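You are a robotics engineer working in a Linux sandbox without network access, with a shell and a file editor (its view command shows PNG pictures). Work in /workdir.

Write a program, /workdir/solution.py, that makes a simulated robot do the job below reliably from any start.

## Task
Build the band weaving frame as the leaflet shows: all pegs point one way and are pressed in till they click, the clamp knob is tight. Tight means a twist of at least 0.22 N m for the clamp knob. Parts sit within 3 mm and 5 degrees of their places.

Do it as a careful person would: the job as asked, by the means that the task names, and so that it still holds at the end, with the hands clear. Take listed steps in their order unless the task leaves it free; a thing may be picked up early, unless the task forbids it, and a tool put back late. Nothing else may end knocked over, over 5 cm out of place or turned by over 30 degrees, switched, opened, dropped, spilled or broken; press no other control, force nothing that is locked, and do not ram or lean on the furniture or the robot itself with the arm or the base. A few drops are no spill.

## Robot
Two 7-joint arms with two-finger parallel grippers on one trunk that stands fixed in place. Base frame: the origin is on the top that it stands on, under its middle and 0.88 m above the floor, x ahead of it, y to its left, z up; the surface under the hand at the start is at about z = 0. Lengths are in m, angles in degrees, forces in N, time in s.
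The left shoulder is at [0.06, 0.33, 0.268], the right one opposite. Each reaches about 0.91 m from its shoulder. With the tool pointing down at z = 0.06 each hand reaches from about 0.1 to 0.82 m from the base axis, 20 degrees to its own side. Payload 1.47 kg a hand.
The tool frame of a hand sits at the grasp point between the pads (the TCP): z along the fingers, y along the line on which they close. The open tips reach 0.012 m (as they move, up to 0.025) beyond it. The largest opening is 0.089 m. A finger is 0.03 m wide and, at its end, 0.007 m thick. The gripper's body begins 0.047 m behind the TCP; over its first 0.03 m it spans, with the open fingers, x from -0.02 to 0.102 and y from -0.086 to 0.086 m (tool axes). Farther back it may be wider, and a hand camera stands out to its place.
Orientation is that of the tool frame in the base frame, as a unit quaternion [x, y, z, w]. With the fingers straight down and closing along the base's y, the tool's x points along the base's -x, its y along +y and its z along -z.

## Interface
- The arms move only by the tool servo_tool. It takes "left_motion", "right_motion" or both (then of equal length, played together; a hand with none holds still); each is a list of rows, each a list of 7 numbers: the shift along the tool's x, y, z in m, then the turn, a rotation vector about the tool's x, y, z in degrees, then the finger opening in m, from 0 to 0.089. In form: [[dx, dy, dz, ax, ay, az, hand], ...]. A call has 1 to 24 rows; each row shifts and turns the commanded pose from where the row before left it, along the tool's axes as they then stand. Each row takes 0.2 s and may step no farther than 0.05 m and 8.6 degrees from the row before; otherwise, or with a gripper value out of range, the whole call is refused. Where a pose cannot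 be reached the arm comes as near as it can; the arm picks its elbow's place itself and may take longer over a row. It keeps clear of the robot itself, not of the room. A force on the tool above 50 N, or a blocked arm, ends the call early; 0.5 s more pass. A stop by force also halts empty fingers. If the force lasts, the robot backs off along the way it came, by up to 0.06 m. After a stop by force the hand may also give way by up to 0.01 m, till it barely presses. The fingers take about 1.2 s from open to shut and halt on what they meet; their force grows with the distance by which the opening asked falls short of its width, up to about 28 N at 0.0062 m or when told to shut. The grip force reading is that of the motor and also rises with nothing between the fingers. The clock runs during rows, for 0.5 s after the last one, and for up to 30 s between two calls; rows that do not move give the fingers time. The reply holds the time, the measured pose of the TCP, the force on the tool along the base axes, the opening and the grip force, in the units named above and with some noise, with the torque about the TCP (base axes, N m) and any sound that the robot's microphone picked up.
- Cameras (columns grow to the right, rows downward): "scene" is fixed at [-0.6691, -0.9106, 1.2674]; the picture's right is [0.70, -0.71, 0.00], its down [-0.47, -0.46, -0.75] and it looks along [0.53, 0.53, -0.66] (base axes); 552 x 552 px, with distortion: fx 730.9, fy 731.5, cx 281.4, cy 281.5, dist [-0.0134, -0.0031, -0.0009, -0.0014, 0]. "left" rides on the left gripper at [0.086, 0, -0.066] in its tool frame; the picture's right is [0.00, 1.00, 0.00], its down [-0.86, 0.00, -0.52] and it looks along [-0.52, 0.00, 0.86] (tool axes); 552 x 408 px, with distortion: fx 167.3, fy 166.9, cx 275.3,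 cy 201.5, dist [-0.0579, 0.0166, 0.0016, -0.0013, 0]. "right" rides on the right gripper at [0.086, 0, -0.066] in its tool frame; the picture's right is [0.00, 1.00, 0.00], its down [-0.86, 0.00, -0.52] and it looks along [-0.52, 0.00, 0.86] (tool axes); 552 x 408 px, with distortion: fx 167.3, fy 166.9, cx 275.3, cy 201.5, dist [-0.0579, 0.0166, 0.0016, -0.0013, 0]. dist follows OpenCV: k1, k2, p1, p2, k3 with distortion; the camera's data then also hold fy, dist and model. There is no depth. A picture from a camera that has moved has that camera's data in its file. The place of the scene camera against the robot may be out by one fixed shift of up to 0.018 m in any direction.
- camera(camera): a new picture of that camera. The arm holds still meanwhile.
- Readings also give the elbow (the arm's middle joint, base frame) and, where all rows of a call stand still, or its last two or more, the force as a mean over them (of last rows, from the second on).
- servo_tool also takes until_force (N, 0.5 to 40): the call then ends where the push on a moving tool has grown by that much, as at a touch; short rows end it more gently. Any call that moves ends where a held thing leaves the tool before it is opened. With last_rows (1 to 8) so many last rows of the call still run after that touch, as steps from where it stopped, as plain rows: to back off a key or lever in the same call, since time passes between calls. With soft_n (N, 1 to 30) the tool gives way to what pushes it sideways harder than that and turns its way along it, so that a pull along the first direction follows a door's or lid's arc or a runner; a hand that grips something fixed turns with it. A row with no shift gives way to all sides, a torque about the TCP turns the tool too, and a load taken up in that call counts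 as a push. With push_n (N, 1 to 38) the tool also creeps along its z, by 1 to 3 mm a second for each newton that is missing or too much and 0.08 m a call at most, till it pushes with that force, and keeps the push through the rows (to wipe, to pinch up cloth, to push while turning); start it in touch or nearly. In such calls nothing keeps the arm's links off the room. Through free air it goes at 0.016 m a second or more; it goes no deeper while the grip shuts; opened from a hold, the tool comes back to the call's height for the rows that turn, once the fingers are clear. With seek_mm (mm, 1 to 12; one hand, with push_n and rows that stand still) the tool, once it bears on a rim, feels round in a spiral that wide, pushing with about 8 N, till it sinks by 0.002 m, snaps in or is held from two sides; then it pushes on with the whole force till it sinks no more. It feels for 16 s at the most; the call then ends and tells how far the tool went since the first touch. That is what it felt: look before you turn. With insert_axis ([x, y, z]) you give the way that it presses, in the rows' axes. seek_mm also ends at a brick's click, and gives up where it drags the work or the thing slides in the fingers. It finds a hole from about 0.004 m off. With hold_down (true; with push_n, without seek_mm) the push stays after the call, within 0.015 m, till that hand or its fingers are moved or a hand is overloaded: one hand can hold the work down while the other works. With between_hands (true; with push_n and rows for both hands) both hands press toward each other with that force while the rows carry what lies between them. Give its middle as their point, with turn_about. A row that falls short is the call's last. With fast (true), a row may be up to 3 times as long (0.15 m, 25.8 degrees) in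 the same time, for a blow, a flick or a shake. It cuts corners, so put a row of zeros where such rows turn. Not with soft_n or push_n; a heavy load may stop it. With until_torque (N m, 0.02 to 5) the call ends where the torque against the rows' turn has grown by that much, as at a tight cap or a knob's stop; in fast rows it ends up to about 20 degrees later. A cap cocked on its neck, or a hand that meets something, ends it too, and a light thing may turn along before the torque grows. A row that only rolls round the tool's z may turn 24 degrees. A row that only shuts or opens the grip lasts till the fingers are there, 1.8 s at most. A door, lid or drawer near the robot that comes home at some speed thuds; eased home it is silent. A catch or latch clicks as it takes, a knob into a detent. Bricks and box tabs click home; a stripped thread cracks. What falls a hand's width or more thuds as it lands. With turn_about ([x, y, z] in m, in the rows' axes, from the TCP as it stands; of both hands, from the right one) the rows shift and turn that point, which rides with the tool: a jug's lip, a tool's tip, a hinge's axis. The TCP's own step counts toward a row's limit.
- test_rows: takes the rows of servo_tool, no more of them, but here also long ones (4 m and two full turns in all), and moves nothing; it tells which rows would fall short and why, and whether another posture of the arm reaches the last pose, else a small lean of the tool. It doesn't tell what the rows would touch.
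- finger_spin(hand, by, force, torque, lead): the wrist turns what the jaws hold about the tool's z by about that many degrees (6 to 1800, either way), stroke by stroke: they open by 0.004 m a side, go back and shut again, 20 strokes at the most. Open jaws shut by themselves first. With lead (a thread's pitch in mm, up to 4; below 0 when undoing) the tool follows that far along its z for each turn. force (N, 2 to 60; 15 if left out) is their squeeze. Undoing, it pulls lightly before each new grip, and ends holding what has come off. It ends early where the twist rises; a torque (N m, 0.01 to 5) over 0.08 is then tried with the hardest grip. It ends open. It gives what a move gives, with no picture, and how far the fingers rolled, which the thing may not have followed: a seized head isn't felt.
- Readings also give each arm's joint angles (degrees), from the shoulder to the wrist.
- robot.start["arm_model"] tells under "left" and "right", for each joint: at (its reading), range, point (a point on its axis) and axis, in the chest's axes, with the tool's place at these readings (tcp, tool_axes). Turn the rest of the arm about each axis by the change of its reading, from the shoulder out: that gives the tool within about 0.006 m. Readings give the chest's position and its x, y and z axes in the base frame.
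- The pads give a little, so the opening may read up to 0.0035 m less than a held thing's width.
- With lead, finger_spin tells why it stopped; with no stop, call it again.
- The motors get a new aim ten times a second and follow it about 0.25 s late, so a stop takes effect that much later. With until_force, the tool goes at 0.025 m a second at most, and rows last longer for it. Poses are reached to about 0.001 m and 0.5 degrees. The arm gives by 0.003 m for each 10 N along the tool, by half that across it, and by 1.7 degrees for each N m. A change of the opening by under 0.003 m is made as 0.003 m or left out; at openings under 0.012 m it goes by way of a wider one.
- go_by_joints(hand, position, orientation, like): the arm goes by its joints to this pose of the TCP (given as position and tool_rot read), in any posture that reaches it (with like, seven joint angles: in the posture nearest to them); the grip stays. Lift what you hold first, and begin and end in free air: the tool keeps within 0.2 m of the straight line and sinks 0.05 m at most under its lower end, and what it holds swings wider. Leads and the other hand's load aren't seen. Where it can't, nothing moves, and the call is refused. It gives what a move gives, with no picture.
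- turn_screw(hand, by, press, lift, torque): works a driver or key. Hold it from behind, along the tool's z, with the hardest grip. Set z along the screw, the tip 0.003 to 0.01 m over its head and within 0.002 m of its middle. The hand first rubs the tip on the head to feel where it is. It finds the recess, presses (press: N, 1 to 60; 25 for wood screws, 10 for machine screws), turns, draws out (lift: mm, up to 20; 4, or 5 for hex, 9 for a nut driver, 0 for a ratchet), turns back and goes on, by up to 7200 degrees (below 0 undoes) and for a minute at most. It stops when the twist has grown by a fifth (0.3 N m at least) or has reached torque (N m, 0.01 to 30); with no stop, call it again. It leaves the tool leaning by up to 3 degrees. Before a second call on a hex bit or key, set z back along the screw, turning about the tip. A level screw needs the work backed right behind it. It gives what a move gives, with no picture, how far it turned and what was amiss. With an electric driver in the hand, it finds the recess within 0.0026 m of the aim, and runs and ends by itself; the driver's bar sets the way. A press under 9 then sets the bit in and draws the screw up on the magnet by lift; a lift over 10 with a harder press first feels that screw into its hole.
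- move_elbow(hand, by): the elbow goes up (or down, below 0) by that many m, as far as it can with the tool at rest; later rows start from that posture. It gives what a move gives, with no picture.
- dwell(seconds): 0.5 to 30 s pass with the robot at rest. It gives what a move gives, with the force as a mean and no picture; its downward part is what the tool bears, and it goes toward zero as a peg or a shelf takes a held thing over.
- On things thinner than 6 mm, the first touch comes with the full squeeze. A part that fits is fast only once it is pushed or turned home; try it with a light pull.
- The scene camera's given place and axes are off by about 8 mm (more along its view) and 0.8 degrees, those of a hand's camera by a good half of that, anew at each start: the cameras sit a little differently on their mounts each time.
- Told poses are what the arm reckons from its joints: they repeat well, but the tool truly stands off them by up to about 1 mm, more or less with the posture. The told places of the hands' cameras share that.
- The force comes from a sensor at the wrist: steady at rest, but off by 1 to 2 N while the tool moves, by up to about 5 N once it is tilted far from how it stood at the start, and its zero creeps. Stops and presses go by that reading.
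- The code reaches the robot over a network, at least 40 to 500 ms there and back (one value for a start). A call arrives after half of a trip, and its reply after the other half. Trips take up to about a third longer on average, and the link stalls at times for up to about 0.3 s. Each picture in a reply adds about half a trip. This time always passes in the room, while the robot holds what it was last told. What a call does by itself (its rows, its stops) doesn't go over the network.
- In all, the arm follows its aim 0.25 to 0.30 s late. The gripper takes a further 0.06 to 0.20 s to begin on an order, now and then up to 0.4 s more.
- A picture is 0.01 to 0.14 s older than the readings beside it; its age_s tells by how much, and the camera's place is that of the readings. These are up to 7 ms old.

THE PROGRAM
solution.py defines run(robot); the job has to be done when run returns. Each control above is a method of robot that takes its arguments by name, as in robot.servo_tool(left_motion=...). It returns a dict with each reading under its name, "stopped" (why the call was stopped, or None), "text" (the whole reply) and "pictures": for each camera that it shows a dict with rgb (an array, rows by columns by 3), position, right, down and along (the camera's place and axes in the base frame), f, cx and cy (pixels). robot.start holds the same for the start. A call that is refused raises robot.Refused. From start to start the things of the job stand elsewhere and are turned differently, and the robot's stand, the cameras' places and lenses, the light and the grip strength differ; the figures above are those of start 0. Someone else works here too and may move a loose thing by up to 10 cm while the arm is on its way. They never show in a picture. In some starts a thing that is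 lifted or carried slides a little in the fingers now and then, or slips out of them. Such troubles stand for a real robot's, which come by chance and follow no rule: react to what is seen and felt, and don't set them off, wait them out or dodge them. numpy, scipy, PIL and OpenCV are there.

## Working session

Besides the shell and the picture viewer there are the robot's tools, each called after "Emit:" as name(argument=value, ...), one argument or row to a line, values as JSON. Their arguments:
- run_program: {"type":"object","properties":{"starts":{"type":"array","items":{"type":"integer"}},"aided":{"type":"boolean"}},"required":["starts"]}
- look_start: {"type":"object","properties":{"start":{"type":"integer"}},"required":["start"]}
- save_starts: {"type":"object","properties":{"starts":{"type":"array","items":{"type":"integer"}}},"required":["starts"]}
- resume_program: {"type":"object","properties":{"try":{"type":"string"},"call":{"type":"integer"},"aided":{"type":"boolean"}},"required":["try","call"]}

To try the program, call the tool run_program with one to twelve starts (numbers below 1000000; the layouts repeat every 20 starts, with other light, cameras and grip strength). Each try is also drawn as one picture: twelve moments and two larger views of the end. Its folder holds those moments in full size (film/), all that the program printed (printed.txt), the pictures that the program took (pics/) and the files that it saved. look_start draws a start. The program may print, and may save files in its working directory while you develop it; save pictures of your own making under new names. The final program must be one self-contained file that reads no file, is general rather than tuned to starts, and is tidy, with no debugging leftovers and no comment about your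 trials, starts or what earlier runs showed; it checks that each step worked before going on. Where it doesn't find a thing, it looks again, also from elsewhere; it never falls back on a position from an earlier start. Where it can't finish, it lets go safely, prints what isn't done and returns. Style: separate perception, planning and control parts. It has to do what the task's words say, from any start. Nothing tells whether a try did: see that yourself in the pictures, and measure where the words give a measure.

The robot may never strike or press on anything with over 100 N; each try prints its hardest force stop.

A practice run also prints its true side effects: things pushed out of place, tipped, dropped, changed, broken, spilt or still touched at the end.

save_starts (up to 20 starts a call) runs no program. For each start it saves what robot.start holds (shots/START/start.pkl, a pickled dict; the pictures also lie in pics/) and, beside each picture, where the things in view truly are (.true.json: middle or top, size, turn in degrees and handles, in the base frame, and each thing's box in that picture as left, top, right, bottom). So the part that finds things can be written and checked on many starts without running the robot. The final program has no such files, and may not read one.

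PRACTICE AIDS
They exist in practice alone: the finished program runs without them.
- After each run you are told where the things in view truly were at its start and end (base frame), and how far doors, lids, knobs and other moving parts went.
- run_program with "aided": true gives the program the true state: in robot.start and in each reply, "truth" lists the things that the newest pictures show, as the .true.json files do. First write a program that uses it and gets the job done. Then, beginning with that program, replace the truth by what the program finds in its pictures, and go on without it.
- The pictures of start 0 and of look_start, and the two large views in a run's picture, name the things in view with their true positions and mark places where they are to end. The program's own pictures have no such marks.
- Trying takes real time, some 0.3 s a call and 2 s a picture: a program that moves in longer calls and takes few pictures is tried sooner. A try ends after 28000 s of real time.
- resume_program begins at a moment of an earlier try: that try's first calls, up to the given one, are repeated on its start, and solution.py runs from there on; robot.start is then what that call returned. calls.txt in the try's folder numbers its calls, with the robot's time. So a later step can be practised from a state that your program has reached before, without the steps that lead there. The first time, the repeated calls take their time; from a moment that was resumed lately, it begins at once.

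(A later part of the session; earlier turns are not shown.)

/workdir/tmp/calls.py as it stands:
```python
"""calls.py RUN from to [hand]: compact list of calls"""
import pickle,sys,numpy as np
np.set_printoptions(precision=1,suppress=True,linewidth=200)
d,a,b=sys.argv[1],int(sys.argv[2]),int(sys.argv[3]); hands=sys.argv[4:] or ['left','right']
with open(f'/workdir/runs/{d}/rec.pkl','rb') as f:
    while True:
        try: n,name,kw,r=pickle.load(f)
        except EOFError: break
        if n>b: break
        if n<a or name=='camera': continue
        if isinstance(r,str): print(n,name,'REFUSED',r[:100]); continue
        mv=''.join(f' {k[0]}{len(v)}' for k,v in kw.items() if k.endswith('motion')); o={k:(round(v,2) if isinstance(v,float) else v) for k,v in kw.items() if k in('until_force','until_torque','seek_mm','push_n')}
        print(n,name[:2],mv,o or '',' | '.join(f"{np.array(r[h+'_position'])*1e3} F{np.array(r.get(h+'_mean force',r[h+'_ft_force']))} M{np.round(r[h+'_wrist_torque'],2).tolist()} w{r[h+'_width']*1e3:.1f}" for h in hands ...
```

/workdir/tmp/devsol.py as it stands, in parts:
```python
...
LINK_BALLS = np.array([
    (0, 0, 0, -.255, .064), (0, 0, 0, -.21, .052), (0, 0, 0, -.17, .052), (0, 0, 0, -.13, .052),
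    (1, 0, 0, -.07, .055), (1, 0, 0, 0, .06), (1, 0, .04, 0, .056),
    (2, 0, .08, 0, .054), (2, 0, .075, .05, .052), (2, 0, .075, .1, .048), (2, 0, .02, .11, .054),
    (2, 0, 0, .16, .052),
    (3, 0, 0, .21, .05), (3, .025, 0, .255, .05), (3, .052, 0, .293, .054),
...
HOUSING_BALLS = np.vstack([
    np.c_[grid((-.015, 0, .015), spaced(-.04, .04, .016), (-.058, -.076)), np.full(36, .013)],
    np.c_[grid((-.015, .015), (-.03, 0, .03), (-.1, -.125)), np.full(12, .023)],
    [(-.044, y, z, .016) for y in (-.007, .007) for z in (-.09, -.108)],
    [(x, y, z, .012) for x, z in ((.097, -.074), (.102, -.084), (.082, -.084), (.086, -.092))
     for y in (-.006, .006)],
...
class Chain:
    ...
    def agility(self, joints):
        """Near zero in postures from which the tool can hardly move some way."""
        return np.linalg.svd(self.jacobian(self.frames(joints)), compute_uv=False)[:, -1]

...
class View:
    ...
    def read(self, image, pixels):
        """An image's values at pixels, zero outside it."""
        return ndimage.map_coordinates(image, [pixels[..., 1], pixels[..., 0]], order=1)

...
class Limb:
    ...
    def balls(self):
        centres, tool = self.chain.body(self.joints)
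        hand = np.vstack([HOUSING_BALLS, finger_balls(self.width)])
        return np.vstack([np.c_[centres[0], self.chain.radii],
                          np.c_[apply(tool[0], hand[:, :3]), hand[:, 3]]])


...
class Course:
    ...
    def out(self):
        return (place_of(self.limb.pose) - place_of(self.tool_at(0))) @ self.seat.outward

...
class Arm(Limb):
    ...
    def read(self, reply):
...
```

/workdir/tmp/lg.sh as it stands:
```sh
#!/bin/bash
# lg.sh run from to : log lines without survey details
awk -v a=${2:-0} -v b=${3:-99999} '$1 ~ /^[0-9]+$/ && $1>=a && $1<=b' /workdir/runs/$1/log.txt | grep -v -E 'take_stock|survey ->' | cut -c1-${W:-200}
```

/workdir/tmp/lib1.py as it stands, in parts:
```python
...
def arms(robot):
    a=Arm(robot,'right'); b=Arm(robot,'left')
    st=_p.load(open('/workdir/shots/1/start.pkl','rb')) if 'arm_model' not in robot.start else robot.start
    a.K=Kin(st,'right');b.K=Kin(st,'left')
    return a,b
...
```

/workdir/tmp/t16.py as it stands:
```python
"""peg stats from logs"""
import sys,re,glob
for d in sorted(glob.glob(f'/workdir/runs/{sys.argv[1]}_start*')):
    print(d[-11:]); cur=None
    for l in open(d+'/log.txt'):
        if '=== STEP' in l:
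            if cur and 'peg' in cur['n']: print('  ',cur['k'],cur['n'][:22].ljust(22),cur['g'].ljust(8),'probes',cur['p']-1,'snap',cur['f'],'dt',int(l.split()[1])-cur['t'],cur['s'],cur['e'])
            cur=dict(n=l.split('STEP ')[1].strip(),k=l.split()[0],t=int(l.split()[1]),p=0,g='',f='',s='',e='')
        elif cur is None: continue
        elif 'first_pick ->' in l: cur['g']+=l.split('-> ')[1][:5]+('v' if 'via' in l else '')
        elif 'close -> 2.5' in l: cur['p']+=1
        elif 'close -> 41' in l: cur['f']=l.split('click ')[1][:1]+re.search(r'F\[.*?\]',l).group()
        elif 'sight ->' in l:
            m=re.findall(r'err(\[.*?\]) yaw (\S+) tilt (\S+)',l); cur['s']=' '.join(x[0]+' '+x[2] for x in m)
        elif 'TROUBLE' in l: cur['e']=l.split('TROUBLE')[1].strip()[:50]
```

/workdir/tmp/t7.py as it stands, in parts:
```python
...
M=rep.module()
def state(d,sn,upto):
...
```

View /workdir/tmp/m.jpg

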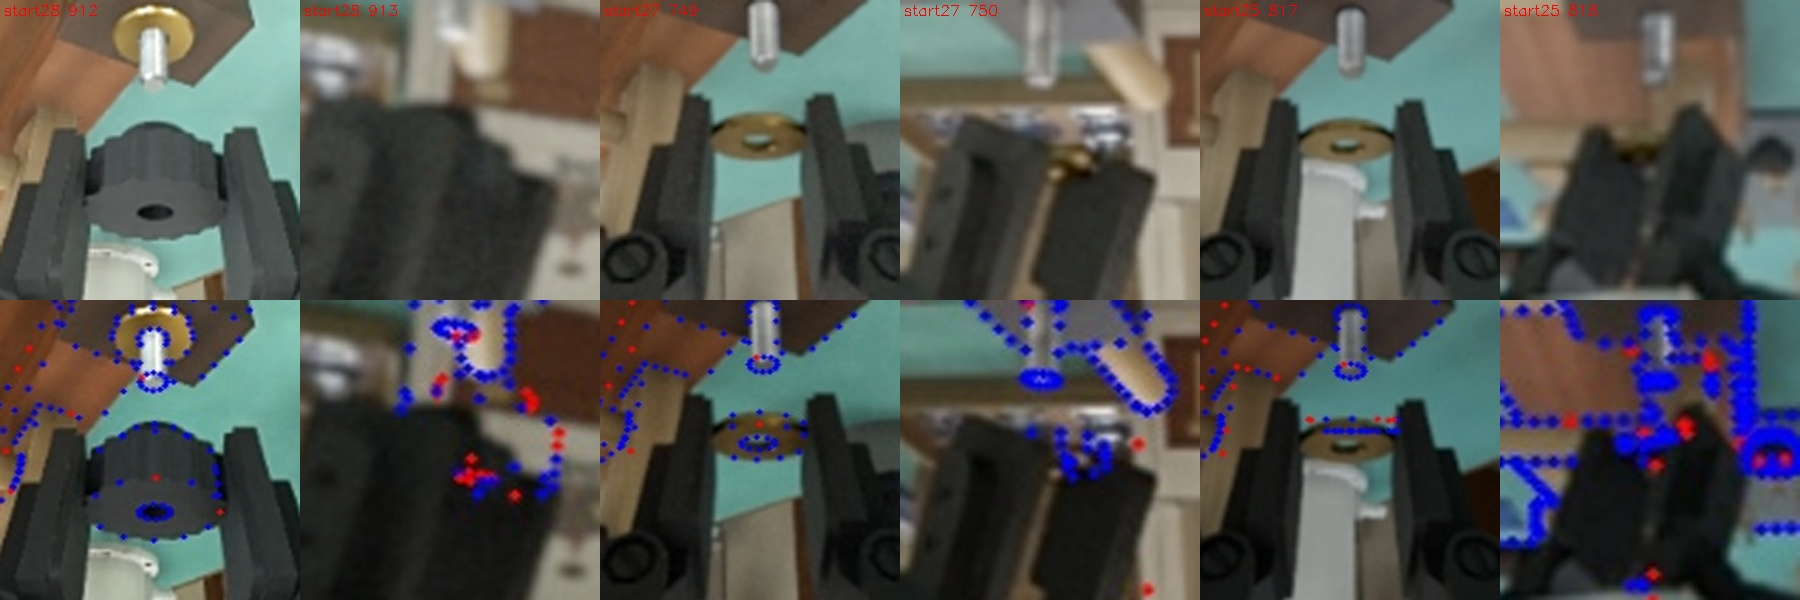

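```bash
cd /workdir && grep -n "TROUBLE\|STOP\|MOVED.*\(block\|board\)\|REFUSED\|STEP" runs/033_start26/log.txt | cut -c1-170 | head -50; grep "tension block err" runs/033_start26/log.txt | cut -c1-120 | uniq | tail -8
```

```text
23:  85    134 === STEP setting the base before the robot
27:  96    180 STOP servo_tool stopped in row 1 (right hand): the held thing left the tool; the commanded pose is now the measured one
28:  96    180 TROUBLE the base slipped out of the right hand
50: 140    248 === STEP setting the base before the robot
61: 162    304 === STEP the short post
74: 191    358 === STEP the tall post
78: 206    388 STOP servo_tool stopped in row 7 (right hand): the held thing left the tool; the commanded pose is now the measured one
79: 206    388 TROUBLE the tall post slipped out of the right hand
101: 252    458 === STEP the tall post
114: 280    513 === STEP peg 1 of the short post
116: 285    528 MOVED tension block [-2. 32. -2.] to [321. 142.  29.] yaw -90.0 -90.0 tilt 8
162: 355    639 === STEP peg 2 of the short post
216: 449    814 === STEP peg 3 of the short post
219: 459    841 MOVED tension block [  2. -10.  -3.] to [323. 132.  26.] yaw -90.0 -72.0 tilt 90
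221: 460    842 MOVED tension block [0. 1. 0.] to [323. 133.  26.] yaw -72.0 99.0 tilt 90
222: 461    844 MOVED tension block [0. 0. 0.] to [323. 133.  26.] yaw 99.0 -10.0 tilt 90
257: 516    936 === STEP peg 1 of the tall post
261: 523    954 MOVED tension block [0. 0. 0.] to [323. 133.  26.] yaw -10.0 64.0 tilt 90
262: 524    956 MOVED tension block [0. 0. 0.] to [323. 133.  26.] yaw 64.0 -95.0 tilt 90
301: 580   1043 === STEP peg 2 of the tall post
305: 587   1060 MOVED tension block [0. 0. 0.] to [323. 133.  26.] yaw -95.0 -121.0 tilt 90
306: 588   1062 MOVED tension block [0. 0. 0.] to [323. 133.  26.] yaw -121.0 -133.0 tilt 90
337: 636   1141 === STEP peg 3 of the tall post
341: 643   1156 MOVED tension block [0. 0. 0.] to [323. 133.  26.] yaw -133.0 -93.0 tilt 90
342: 644   1158 MOVED tension block [0. 0. 0.] to [323. 133.  26.] yaw -93.0 -91.0 tilt 90
383: 709   1265 === STEP peg 4 of the tall post
388: 720   1296 MOVED tension block [0. 1. 0.] to [323. 134.  26.] yaw -91.0 162.0 tilt 90
389: 721   1298 MOVED tension block [0. 0. 0.] to [323. 134.  26.] yaw 162.0 -38.0 tilt 90
422: 771   1384 STOP servo_tool stopped in row 2 (left hand): the arm was blocked (arm near the other arm); the commanded pose is now the measured one
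425: 786   1412 TROUBLE the hands were stopped at the post: stopped in row 2 (left hand): the arm was blocked (arm near the other arm); the commanded pose is now the meas
447: 819   1457 === STEP peg 4 of the tall post
495: 896   1596 === STEP the tension block
496: 896   1596 TROUBLE no hand can bring the tension block to its place
518: 940   1691 === STEP the tension block
519: 940   1691 TROUBLE no hand can bring the tension block to its place
541: 980   1779 === STEP the tension block
542: 980   1779 TROUBLE no hand can bring the tension block to its place
564:1027   1882 === STEP the tension block
565:1027   1882 TROUBLE no hand can bring the tension block to its place
587:1068   1977 === STEP the tension block
588:1068   1977 TROUBLE no hand can bring the tension block to its place
610:1104   2057 === STEP the tension block
611:1104   2057 TROUBLE no hand can bring the tension block to its place
                tension block err[-0.2 -0.   0.9] yaw -89.9/-90.0 tilt 0
                tension block err[ 0.1 -0.   0.9] yaw -89.8/-90.0 tilt 0
                tension block err[-0.6 -1.2 -0.2] yaw -11.4/-38.0 tilt 90 [8.8s]
                tension block err[-0.6  0.6  0.4] yaw -120.9/-38.0 tilt 90 [8.5s]
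                tension block err[-0.6  0.3  0.9] yaw -162.9/-38.0 tilt 90 [8.2s]
                tension block err[-0.5  0.5  1.3] yaw -165.9/-38.0 tilt 90 [8.2s]
                tension block err[-0.5  0.2  1.6] yaw -178.9/-38.0 tilt 90 [8.1s]
                tension block err[-0.8  0.4  1.8] yaw 177.8/-38.0 tilt 90 [7.9s]
```

View /workdir/runs/033_start26/film.png

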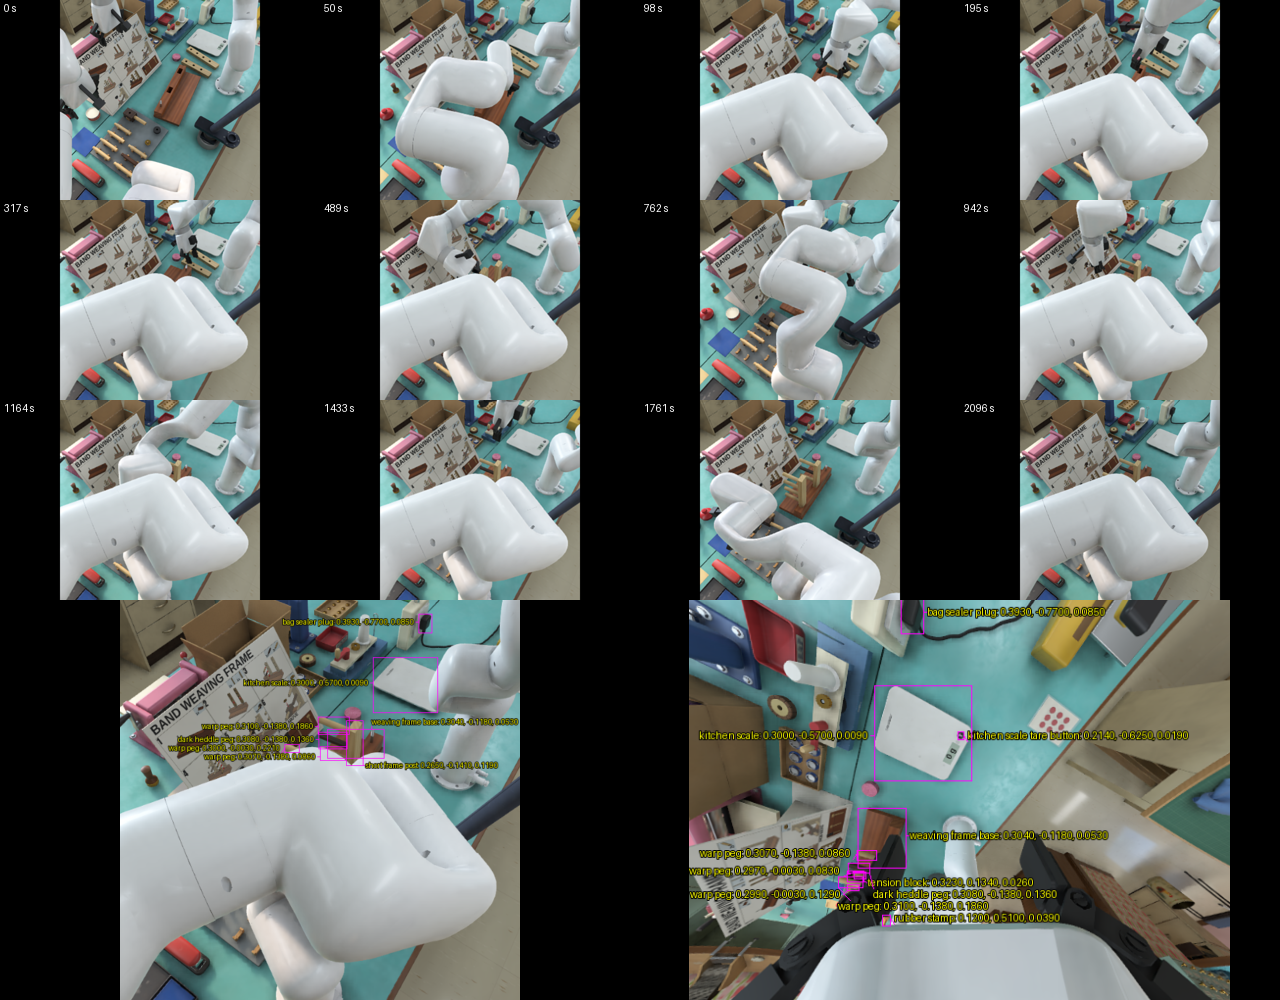

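```bash
cd /workdir/tmp && python3 calls.py 033_start26 281 288 | cut -c1-200; python3 calls.py 033_start26 455 462 | cut -c1-200; W=160 ./lg.sh 033_start26 449 464 | grep -v "step ->"; W=160 ./lg.sh 033_start26 762 787 | tail -12 | cut -c1-200; grep -h "MOVED" ../runs/033_start23/log.txt | head -8 | cut -c1-140;  grep -h -B3 "TROUBLE" ../runs/033_start23/log.txt ../runs/033_start30/log.txt | cut -c1-170
```

```text
281 go   [330.3 253.2 280.1] F[-0.2 -0.4 -0.3] M[0.03, -0.02, 0.03] w88.8 | [300.4  -4.5 227.8] F[0.1 0.5 1. ] M[0.06, -0.18, 0.07] w51.4  
282 go   [333.7 442.5 337.3] F[ 0.  -0.5  0.1] M[0.09, 0.01, 0.02] w88.8 | [300.5  -4.4 227.8] F[0.3 0.7 1.1] M[0.06, -0.17, 0.09] w51.4  
283 go   [208.6 607.5 390.5] F[-0.4 -0.5  0.1] M[0.07, -0.04, 0.01] w88.8 | [300.5  -4.6 227.8] F[0.5 0.4 1. ] M[0.07, -0.14, 0.06] w51.4  
284 se  r3  [208.4 607.6 390.5] F[-0.2 -0.4  0.1] M[0.07, -0.03, 0.01] w88.8 | [300.5  -4.6 227.8] F[0.3 0.6 1.1] M[0.06, -0.18, 0.08] w31.4  
285 go   [207.9 608.  390.5] F[-0.3 -0.4  0.1] M[0.06, -0.03, 0.0] w88.8 | [345.5 117.  117.3] F[0.5 0.3 0.7] M[0.04, -0.01, -0.02] w31.4  
286 go   [207.8 607.9 390.5] F[-0.1 -0.3  0.1] M[0.03, 0.0, 0.0] w88.8 | [330.7 320.6 118.8] F[-0.1 -0.3  0.3] M[0.05, 0.0, 0.05] w31.4  
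288 se  r5 {'until_force': 14.0} [208.4 607.7 390.5] F[-0.2 -0.4  0.1] M[0.05, -0.01, -0.01] w88.8 | [329.5 320.7  77.9] F[ 0.  -0.5  0.5] M[0.07, 0.02, 0.05] w31.4  
455 se  r5 {'until_force': 14.0} [208.2 607.8 390.1] F[ 0.4 -0.2  0.2] M[0.05, 0.07, 0.01] w0.0 | [332.7 183.   76. ] F[0.6 0.1 0.8] M[-0.01, 0.1, 0.03] w31.1  
456 se  r2 {'until_force': 14.0} [208.2 607.7 390.1] F[ 0.4 -0.1  0.1] M[0.05, 0.07, 0.01] w0.0 | [333.7 183.2  76.9] F[0.4 0.2 0.6] M[-0.02, 0.07, 0.02] w31.1  
457 se  r15 {'until_force': 6.0} [208.2 607.7 390.1] F[ 0.3 -0.2  0.1] M[0.06, 0.06, 0.01] w0.0 | [333.  184.2  69.6] F[0.3 0.6 1. ] M[-0.08, 0.06, 0.02] w31.1  STOP
458 se  r3  [208.2 607.7 390.1] F[ 0.4 -0.2  0.1] M[0.06, 0.05, 0.01] w0.0 | [333.7 183.3  70.1] F[0.1 0.7 1.2] M[-0.07, 0.07, 0.02] w31.1  
459 se  r13 {'until_force': 5.39} [208.2 607.7 390.1] F[ 0.4 -0.2  0.1] M[0.06, 0.07, 0.0] w0.0 | [333.8 183.1  36.4] F[0.5 0.8 1.3] M[-0.04, 0.06, 0.03] w31.1  
460 se  r3  [208.2 607.7 390.2] F[ 0.4 -0.3  0.1] M[0.07, 0.06, 0.01] w0.0 | [333.9 182.9  36.2] F[ 0.4 -0.1  0.8] M[-0.08, 0.08, -0.01] w15.5  
461 se  r5 {'until_force': 14.0} [208.2 607.7 390.1] F[ 0.4 -0.3  0. ] M[0.07, 0.06, 0.0] w0.0 | [333.2 183.6  56.1] F[0.1 0.3 0.3] M[-0.05, 0.02, 0.02] w15.5  
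462 se  r7 {'until_force': 14.0} [208.2 607.7 390.1] F[ 0.5 -0.2  0.1] M[0.06, 0.08, 0.01] w0.0 | [336.  183.  116.5] F[0.3 0.3 0.4] M[-0.05, 0.06, 0.02] w15.5  
 449    814 feel -> right left[-0.1  0.  -0.4] F[0.6 0.7 1. ] [0.0s]
 449    814 === STEP peg 3 of the short post
 449    814 first_pick -> g2 right c0.20 at[335 183  37] z[-0.0, 0.0, -1.0] q[  62   35    0  101    0   44 -118]  [9.8s]
 454    830 confirm True warp peg err[-2.3 -0.9  1.8] yaw -90.1/-90.0 tilt 90 ev51/52,0.97
 459    841 MOVED tension block [  2. -10.  -3.] to [323. 132.  26.] yaw -90.0 -72.0 tilt 90
 459    841 feel -> right left[-0.1  0.1  0.4] F[0.5 0.8 1.3] [0.0s]
 460    842 MOVED tension block [0. 1. 0.] to [323. 133.  26.] yaw -72.0 99.0 tilt 90
 461    844 MOVED tension block [0. 0. 0.] to [323. 133.  26.] yaw 99.0 -10.0 tilt 90
 462    847 onward -> right c0.00 at[ 311 -139  198] z[0.01, 0.0, -1.0] q[ 34 -29   3 149   1  60  31] [0.6s]
 764   1376 step -> span 76.4 F[6.3 9.1] astray[ 0.  -0.1  0.4][-0.1  0.7  0. ] tilt 0.1 lat[6.3 0.5 2. ] [0.0s]
 765   1377 step -> span 76.0 F[9.2 6.9] astray[0.  0.1 0.4][-0.   0.2 -0.4] tilt 0.2 lat[9.2 0.1 1.1] [0.0s]
 766   1378 step -> span 76.0 F[ 8.  10.8] astray[0.  0.1 0.5][-0.1  0.8  0. ] tilt 0.2 lat[8.  0.7 2.2] [0.0s]
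 767   1379 step -> span 75.8 F[7.9 9.6] astray[-0.   0.1  0.2][-0.   0.4 -0.3] tilt 0.2 lat[ 8.  -0.2  1.2] [0.0s]
 768   1380 step -> span 75.8 F[8.3 9.8] astray[-0.   0.2  0.2][-0.1  0.5 -0.3] tilt 0.2 lat[ 8.4 -0.6  0.9] [0.0s]
 769   1382 step -> span 75.8 F[8.3 9.7] astray[-0.   0.2  0.1][-0.1  0.5 -0.3] tilt 0.2 lat[ 8.4 -0.5  0.9] [0.0s]
 770   1383 step -> span 75.3 F[11.5 10.2] astray[ 0.  -0.1  0.1][-0.   0.2 -0.3] tilt 0.4 lat[11.5  0.9  1.8] [0.0s]
 771   1384 STOP servo_tool stopped in row 2 (left hand): the arm was blocked (arm near the other arm); the commanded pose is now the measured one
 772   1386 feel -> right left[-0.7  0.1  0.1] F[ 0.8 -0.3  0.9] [0.0s]
 773   1388 feel -> left left[-0.4  0.3 -0.6] F[ 0.7 -0.1 -0.1] [0.0s]
 786   1412 TROUBLE the hands were stopped at the post: stopped in row 2 (left hand): the arm was blocked (arm near the other arm); the commanded pose is now th
 786   1412 survey 
 122    224 MOVED weaving frame base [-66.   8.   0.] to [244.  88.  53.] yaw 100.0 102.0 tilt 0
 411    732 MOVED short frame post [-2.  1.  0.] to [206.  60. 119.] yaw 102.0 102.0 tilt 89
 416    738 MOVED short frame post [ 2. -1.  0.] to [208.  59. 119.] yaw 102.0 102.0 tilt 90
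 604   1076 MOVED short frame post [2. 1. 1.] to [210.  60. 120.] yaw 102.0 102.0 tilt 91
 628   1137 MOVED warp peg [-1.  1. -2.] to [325. 395. 102.] yaw -87.0 -87.0 tilt 90
 629   1138 MOVED warp peg [-2.  0.  8.] to [325. 396.  53.] yaw -86.0 -87.0 tilt 90
 652   1184 MOVED brass washer [ 0.  2. -1.] to [197. 377.  18.] yaw -87.0 -87.0 tilt 0
 654   1189 MOVED warp peg [0. 2. 2.] to [325. 397. 104.] yaw -87.0 -86.0 tilt 89
 110    200 feel -> right left[ 0.2  0.  -0. ] F[-0.1  0.2 -0.3] [0.0s]
 122    224 MOVED weaving frame base [-66.   8.   0.] to [244.  88.  53.] yaw 100.0 102.0 tilt 0
 124    226 confirm True short post err[0.1 0.4 0.9] yaw -92.3/-92.0 tilt 0 ev42/42,0.97
 124    226 TROUBLE the short post has shifted
--
 216    385 === STEP the tall post
 216    385 first_pick -> g3 left c0.11 at[ 276 -222   31] z[-0.42, 0.06, -0.91] q[  61   50    0   77   21   71 -137]  [1.0s]
 226    405 confirm True tall post err[ 0.9 -0.4  1. ] yaw 81.3/-99.0 tilt 0 ev40/40,0.98
 226    405 TROUBLE the tall post has shifted
--
 116    197 MOVED weaving frame base [ 15. -27.   0.] to [326. -67.  53.] yaw 105.0 105.0 tilt 0
 126    213 confirm True short post err[-1.  -0.1  0.1] yaw -91.9/-92.0 tilt 0 ev80/80,0.97
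 136    228 feel -> left left[ -0.1  -0.4 -19. ] F[0.7 0.1 0.8] [0.0s]
 136    228 TROUBLE the hand meets something on its way to the short post
```

```bash
cd /workdir/tmp && cat > t30.py <<'EOF'
from t7 import *
def pair(job):
    L,R=job.control.arms.values(); a,b=L.balls(),R.balls(); D=np.linalg.norm(a[:,None,:3]-b[:,:3],axis=2)-a[:,None,3]-b[:,3]; i,j=np.unravel_index(D.argmin(),D.shape); n=len(M.LINK_BALLS)
    nm=lambda k: f'link{int(M.LINK_BALLS[k,0])}#{k}' if k<n else f'housing{M.HOUSING_BALLS[k-n][:3].round(3).tolist()}' if k<n+len(M.HOUSING_BALLS) else 'finger'
    return round(D.min()*1e3,1),nm(i),nm(j)
if __name__=='__main__':
  for d in ['033_start26','033_start22','033_start23','033_start25','033_start27','033_start28','033_start30','030_start4','030_start12']:
    sn=int(sorted(glob.glob(f'/workdir/runs/{d}/s0*.pkl'))[0][-8:-4]); job,rec=state(d,sn,sn); out=[]
    for n,name,kw,r in rec[1:]:
        if name=='servo_tool' and isinstance(r,dict):
            for a in job.control.arms.values(): a.read(r)
            p=pair(job); out.append((p[0],n,p[1:],'blocked' in str(r['stopped'])))
    out.sort(); print(d,out[0],[o for o in out if o[3]])
    for n,name,kw,r in rec:
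        if isinstance(r,str) and d[4:] in('start25','start27') and (n<1087 or 1400<n<1407):
            prev=[x[3] for x in rec if x[0]<n and isinstance(x[3],dict) and x[1]!='camera'][-1]; h=kw['hand']; q0=np.array(prev[h+'_joint angles']); q1=np.array(kw['like']); ch=job.control.arms[h].chain
            print('   ',n,h,q0.round(),q1.round(),np.round(kw['position'],3).tolist(),'agil',ch.agility(np.linspace(q0,q1,8)).min().round(3),'w',prev[h+'_width'],r[:50])
EOF
python3 t30.py | cut -c1-220; python3 t16.py 033 | cut -c1-170 | tail -55
```

```text
033_start26 (np.float64(12.4), 696, ('housing[-0.044, 0.007, -0.09]', 'housing[0.102, -0.006, -0.084]'), False) [(np.float64(16.9), 771, ('link6#25', 'link4#16'), True)]
033_start22 (np.float64(11.6), 650, ('housing[-0.044, 0.007, -0.108]', 'housing[-0.044, -0.007, -0.09]'), False) []
033_start23 (np.float64(-0.3), 848, ('link2#7', 'housing[0.015, 0.03, -0.1]'), False) []
033_start25 (np.float64(2.3), 658, ('housing[0.097, -0.006, -0.074]', 'housing[0.015, 0.04, -0.058]'), False) []
    127 left [ 88.  18.   4. 117. -40.  63. 131.] [100. -10.  -5. 127. -73.  71.  90.] [0.222, -0.138, 0.353] agil 0.127 w 0.036 it found no way there; nothing moved
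    270 left [ -56.  -23.    5.  150. -124.  -13.  -58.] [-32. -20.   3. 137. -92.  16. -31.] [0.518, 0.575, 0.351] agil 0.02 w 0.0155 it found no way there; nothing moved
    271 left [ -56.  -23.    5.  150. -124.  -13.  -58.] [-58. -25.   4. 142. -93.  13. -43.] [0.364, 0.72, 0.349] agil 0.02 w 0.0155 it found no way there; nothing moved
    272 left [ -56.  -23.    5.  150. -124.  -13.  -58.] [-58. -32.   5. 148. -90.  14. -58.] [0.346, 0.694, 0.351] agil 0.021 w 0.0155 it found no way there; nothing moved
    273 left [ -56.  -23.    5.  150. -124.  -13.  -58.] [-27. -23.   5. 144. -94.  12.  -8.] [0.52, 0.498, 0.32] agil 0.02 w 0.0155 it found no way there; nothing moved
    277 left [ -75.  -27.    5.  153. -127.  -14.  -64.] [-71. -28.   3. 144. -96.  13. -47.] [0.258, 0.769, 0.349] agil 0.024 w 0.0155 it found no way there; nothing moved
    695 left [-28. -54. -28. 152.  87. -23. -69.] [-34. -53. -22. 159.  53.   2. -82.] [0.259, 0.697, 0.4] agil 0.019 w 0.0155 it found no way there; nothing moved
    696 left [-28. -54. -28. 152.  87. -23. -69.] [-16. -40. -17. 146.  59.  -3. -43.] [0.398, 0.65, 0.456] agil 0.019 w 0.0155 it found no way there; nothing moved
    1081 right [ 13. -35.  -8. 154. 132. -31. -93.] [  -1.  -40.  -12.  162.  165.  -54. -120.] [0.174, -0.4, 0.155] agil 0.064 w 0.0883 it found no way there; nothing moved
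    1084 right [   4.  -45.  -12.  148.  166.  -74. -119.] [  -1.  -40.  -12.  162.  165.  -54. -120.] [0.174, -0.4, 0.155] agil 0.113 w 0.0883 it found no way there; nothing moved
    1086 right [  0. -38. -13. 148. 168. -50. -98.] [  -1.  -40.  -12.  162.  165.  -54. -120.] [0.174, -0.4, 0.155] agil 0.113 w 0.0883 it found no way there; nothing moved
033_start27 (np.float64(-2.2), 568, ('housing[0.097, 0.006, -0.074]', 'finger'), False) []
    260 left [ 23. -24. -10. 160. 132. -21. -94.] [ 18. -26.  -5. 159. 111.   5. -43.] [0.452, 0.282, 0.186] agil 0.022 w 0.0152 it found no way there; nothing moved
    263 left [ 26. -30. -12. 155. 113.  -4. -48.] [ 20. -31.  -6. 157.  88.  27.   8.] [0.455, 0.179, 0.253] agil 0.024 w 0.0152 it found no way there; nothing moved
    264 left [ 26. -30. -12. 155. 113.  -4. -48.] [ 35. -21.  -9. 148.  79.  11. -74.] [0.495, 0.141, 0.268] agil 0.022 w 0.0152 it found no way there; nothing moved
    1401 right [ 64. -46.  -5. 149. 140. -50. -60.] [  76.  -46.   -8.  146.  169.  -78. -102.] [0.144, -0.244, 0.275] agil 0.108 w 0.0887 it found no way there; nothing moved
    1403 right [ 70. -43.  -8. 129. 143. -64. -70.] [  76.  -46.   -8.  146.  169.  -78. -102.] [0.144, -0.244, 0.275] agil 0.126 w 0.0887 it found no way there; nothing moved
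    1406 right [  78.  -45.   -8.  138.  169.  -86. -101.] [  76.  -46.   -8.  146.  169.  -78. -102.] [0.144, -0.244, 0.275] agil 0.152 w 0.0887 it found no way there; nothing moved
033_start28 (np.float64(10.9), 321, ('housing[0.102, -0.006, -0.084]', 'housing[-0.044, 0.007, -0.09]'), False) []
033_start30 (np.float64(0.3), 849, ('housing[-0.015, 0.04, -0.058]', 'housing[0.097, -0.006, -0.074]'), False) []
030_start4 (np.float64(3.3), 338, ('housing[0.097, -0.006, -0.074]', 'finger'), False) []
030_start12 (np.float64(0.5), 803, ('housing[0.097, -0.006, -0.074]', 'housing[-0.015, 0.04, -0.058]'), False) []
   315 peg 3 of the short pos g9 le    probes 1 snap TF[ 9.5 11.6] dt 103 [ 0.3 -1.   0.9] 91 [ 1.4 -0.5  0.8] 91 
   378 peg 1 of the tall post g6 le    probes 1 snap TF[14.9 14.9] dt 110 [ 0.2 -0.6  1. ] 91 [-0.3 -0.3  0.7] 90 
   446 peg 2 of the tall post g0 le    probes 2 snap TF[12.8 13.3] dt 108 [ 1.6 -0.9  1.9] 89 [-0.4 -0.4  0.6] 90 
   514 peg 3 of the tall post g9 le    probes 1 snap TF[16.3 17. ] dt 127 [ 0.  -0.9  0.4] 91 [ 0.  -0.4  0.1] 91 
   594 peg 4 of the tall post g5 le    probes 1 snap TF[15.3 16.7] dt 116 [-0.7 -0.   0.6] 91 [-0.4 -0.2  0.6] 91 
033_start23
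   318 peg 1 of the short pos g0 ri    probes 7 snap TF[16.4 20.4] dt 209 [-0.5 -1.1  0.6] 90 [-0.5 -0.2 -0.6] 90 
   437 peg 2 of the short pos g18 l    probes 1 snap TF[ 9.  13.3] dt 192 [ 0.2 -1.   0.3] 89 [-0.2 -0.2  0.3] 90 
   548 peg 3 of the short pos g2 le    probes 1 snap TF[ 7.8 12.7] dt 128 [-0.7  0.1  0.4] 92 [ 0.5 -0.3  0.1] 91 
   617 peg 1 of the tall post g11 lvg0 ri probes 1 snap TF[15.6 19.1] dt 182 [ 0.8 -0.6  1.3] 90 [ 0.9 -0.9 -0.1] 90 
   713 peg 2 of the tall post g4 le    probes 1 snap TF[6.2 7.9] dt 120 [-1.2 -0.4  0.2] 90 [-0.9 -0.1 -1.3] 90 
   779 peg 3 of the tall post g2 le    probes 2 snap TF[11. 12.] dt 126 [-0.2  0.1  0.4] 92 [ 0.4  0.2 -0.8] 91 
   856 peg 4 of the tall post g3 le    probes 1 snap TF[13.7 13.4] dt 123 [-0.3 -0.7  0.5] 91 [ 0.8 -0.2 -0.5] 91 
033_start25
   179 peg 1 of the short pos g4 le    probes 1 snap TF[16.5 20.7] dt 129 [-0.1 -0.5  0.7] 92 [2.8 0.5 0. ] 90 
   255 peg 2 of the short pos g4 le    probes 1 snap TF[13.2 15.6] dt 129 [-0.1 -0.4 -0. ] 92 [ 0.3 -0.2 -0.2] 90 
   336 peg 3 of the short pos g2 le    probes 1 snap TF[16.4 18.9] dt 113 [ 0.4 -0.6  0. ] 90 [ 0.4 -0.1  0.1] 91 
   399 peg 1 of the tall post g4 le    probes 1 snap TF[14.7 16.4] dt 120 [0.4 0.3 0.6] 90 [ 0.7 -0.4 -0.8] 90 
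   472 peg 2 of the tall post g4 le    probes -1 snap  dt 86  the warp peg slipped out of the left hand
   526 peg 2 of the tall post g0 le    probes 2 snap TF[9.1 9.7] dt 121 [ 0.8 -0.4  1.2] 91 [0.9 0.1 0.1] 90 
   593 peg 3 of the tall post g18 l    probes 3 snap TF[10.9 11.9] dt 141 [1.2 0.2 0. ] 91 [1.  0.2 0.2] 91 
   679 peg 4 of the tall post g16 l    probes 1 snap TF[14.4 14.5] dt 126 [0.7 0.1 1.2] 92 [ 1.1  0.1 -0.6] 91 
033_start26
   280 peg 1 of the short pos g4 ri    probes 1 snap TF[16.2 18.4] dt 126 [-0.6 -1.1  1.3] 90 [ 0.1 -0.5  0.8] 90 
   355 peg 2 of the short pos g13 lvg4 ri probes 1 snap TF[16.1 17.1] dt 175 [ 0.5 -0.6  1. ] 91 [-1.4 -0.2  0.7] 90 
   449 peg 3 of the short pos g2 ri    probes 1 snap TF[ 9.6 11.6] dt 122 [-0.5 -0.8  1.6] 90 [-0.3 -0.8  1.4] 91 
   516 peg 1 of the tall post g4 ri    probes 1 snap TF[ 9.9 11.9] dt 107 [ 0.1 -0.8  1.4] 90 [ 0.4 -0.4  0.7] 90 
   580 peg 2 of the tall post g4 ri    probes 1 snap TF[7.4 9.1] dt 98 [ 0.5 -0.5  1.2] 91 [ 0.3 -0.9  0.5] 90 
   636 peg 3 of the tall post g18 r    probes 1 snap TF[11.4 14.5] dt 124 [-1.2 -0.3  1.2] 89 [-1.4 -0.   0.5] 91 
   709 peg 4 of the tall post g20 l    probes 1 snap  dt 192 [0.9 1.  1.3] 91 [1.9 1.  0.5] 91 the hands were stopped at the post: stopped in row
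   819 peg 4 of the tall post          probes 1 snap TF[16.2 18.6] dt 139 [2.7 1.7 0.2] 91 [1.4 0.5 0.6] 91 
033_start27
   172 peg 1 of the short pos g4 ri    probes 1 snap TF[16.  19.2] dt 123 [-0.8 -0.9  0.9] 90 [-0.7 -0.6 -0.1] 90 
   240 peg 2 of the short pos g18 l    probes 1 snap TF[11.4 12.3] dt 136 [-0.2  0.8  0.8] 90 [-0.2  0.4  0.4] 90 
   320 peg 3 of the short pos g2 ri    probes 1 snap TF[ 8.1 10.3] dt 124 [-0.3 -0.3  0.1] 90 [-0.1 -0.5  0.1] 91 
   386 peg 1 of the tall post g4 ri    probes 1 snap TF[12.7 15.4] dt 121 [ 0.1 -0.8  0.1] 90 [-0.5  0.1 -0.4] 90 
   459 peg 2 of the tall post g4 le    probes 1 snap TF[18.  19.2] dt 131 [-0.9  0.7 -0.8] 90 [-0.8 -0.5 -0.4] 90 
   534 peg 3 of the tall post g18 l    probes 1 snap TF[23.3 27.4] dt 129 [-0.2  0.7  0.8] 90 [-1.3  0.4  0.4] 91 
   610 peg 4 of the tall post g5 le    probes 2 snap TF[12.2 15.1] dt 137 [ 0.7 -0.1  0.2] 90 [-0.2  0.3  0.6] 90 
033_start28
   182 peg 1 of the short pos g0 le    probes 1 snap TF[16.5 20.8] dt 133 [ 0.7 -1.   1.4] 92 [ 3.3 -0.1  0.7] 90 
   261 peg 2 of the short pos g18 l    probes 1 snap TF[17.1 18.4] dt 130 [ 0.4 -1.   0.7] 91 [ 1.  -0.5  0.9] 90 
   339 peg 3 of the short pos g9 le    probes 1 snap TF[ 8.7 14.1] dt 114 [ 0.7 -0.5  1.2] 90 [ 1.  -0.8  0.7] 91 
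   404 peg 1 of the tall post g6 le    probes 1 snap TF[18.  20.8] dt 112 [ 1.4 -0.7  0.8] 90 [ 1.7 -0.8  0.2] 90 
   471 peg 2 of the tall post g0 le    probes 1 snap TF[10.4 14.6] dt 96 [ 2. -1.  1.] 90 [ 0.8 -1.   0.7] 90 
   527 peg 3 of the tall post g9 le    probes 2 snap TF[19.5 19.5] dt 134 [ 0.9 -0.5 -0.7] 92 [ 1.4 -0.5 -0.4] 91 
   608 peg 4 of the tall post g5 le    probes 1 snap TF[13.1 16. ] dt 115 [ 0.8 -0.4  0.4] 91 [ 1.1 -0.8  0.4] 91 
033_start30
   310 peg 1 of the short pos g4 ri    probes 1 snap TF[14.1 16.7] dt 117 [-1.9 -1.2  0.3] 90 [-1.1 -0.2 -0.2] 90 
   381 peg 2 of the short pos g9 le    probes 1 snap TF[18.6 21.6] dt 154 [-1.5  1.2  0.9] 89 [-1.3  1.   0.3] 90 
   476 peg 3 of the short pos g2 ri    probes 1 snap TF[ 9.7 11. ] dt 140 [-0.7 -0.5  1.2] 90 [-1.4 -0.3 -0.1] 90 
   554 peg 1 of the tall post g4 ri    probes 1 snap TF[13.3 16.9] dt 117 [ 0.4 -0.3  1. ] 91 [-0.9 -0.7 -0.2] 90 
   621 peg 2 of the tall post g4 le    probes 4 snap TF[10.8 12.8] dt 135 [ 0.1 -0.1  2.5] 89 [-1.1 -0.9  0.2] 90 
   706 peg 3 of the tall post g10 l    probes 1 snap TF[7.6 7.9] dt 114 [-1.1  0.6 -0.1] 90 [-0.7  0.1  0.4] 91 
   779 peg 4 of the tall post g13 r    probes 1 snap TF[12.7 16.6] dt 176 [-1.3 -0.1  0.7] 91 [-1.  -0.2 -0.2] 91 
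```

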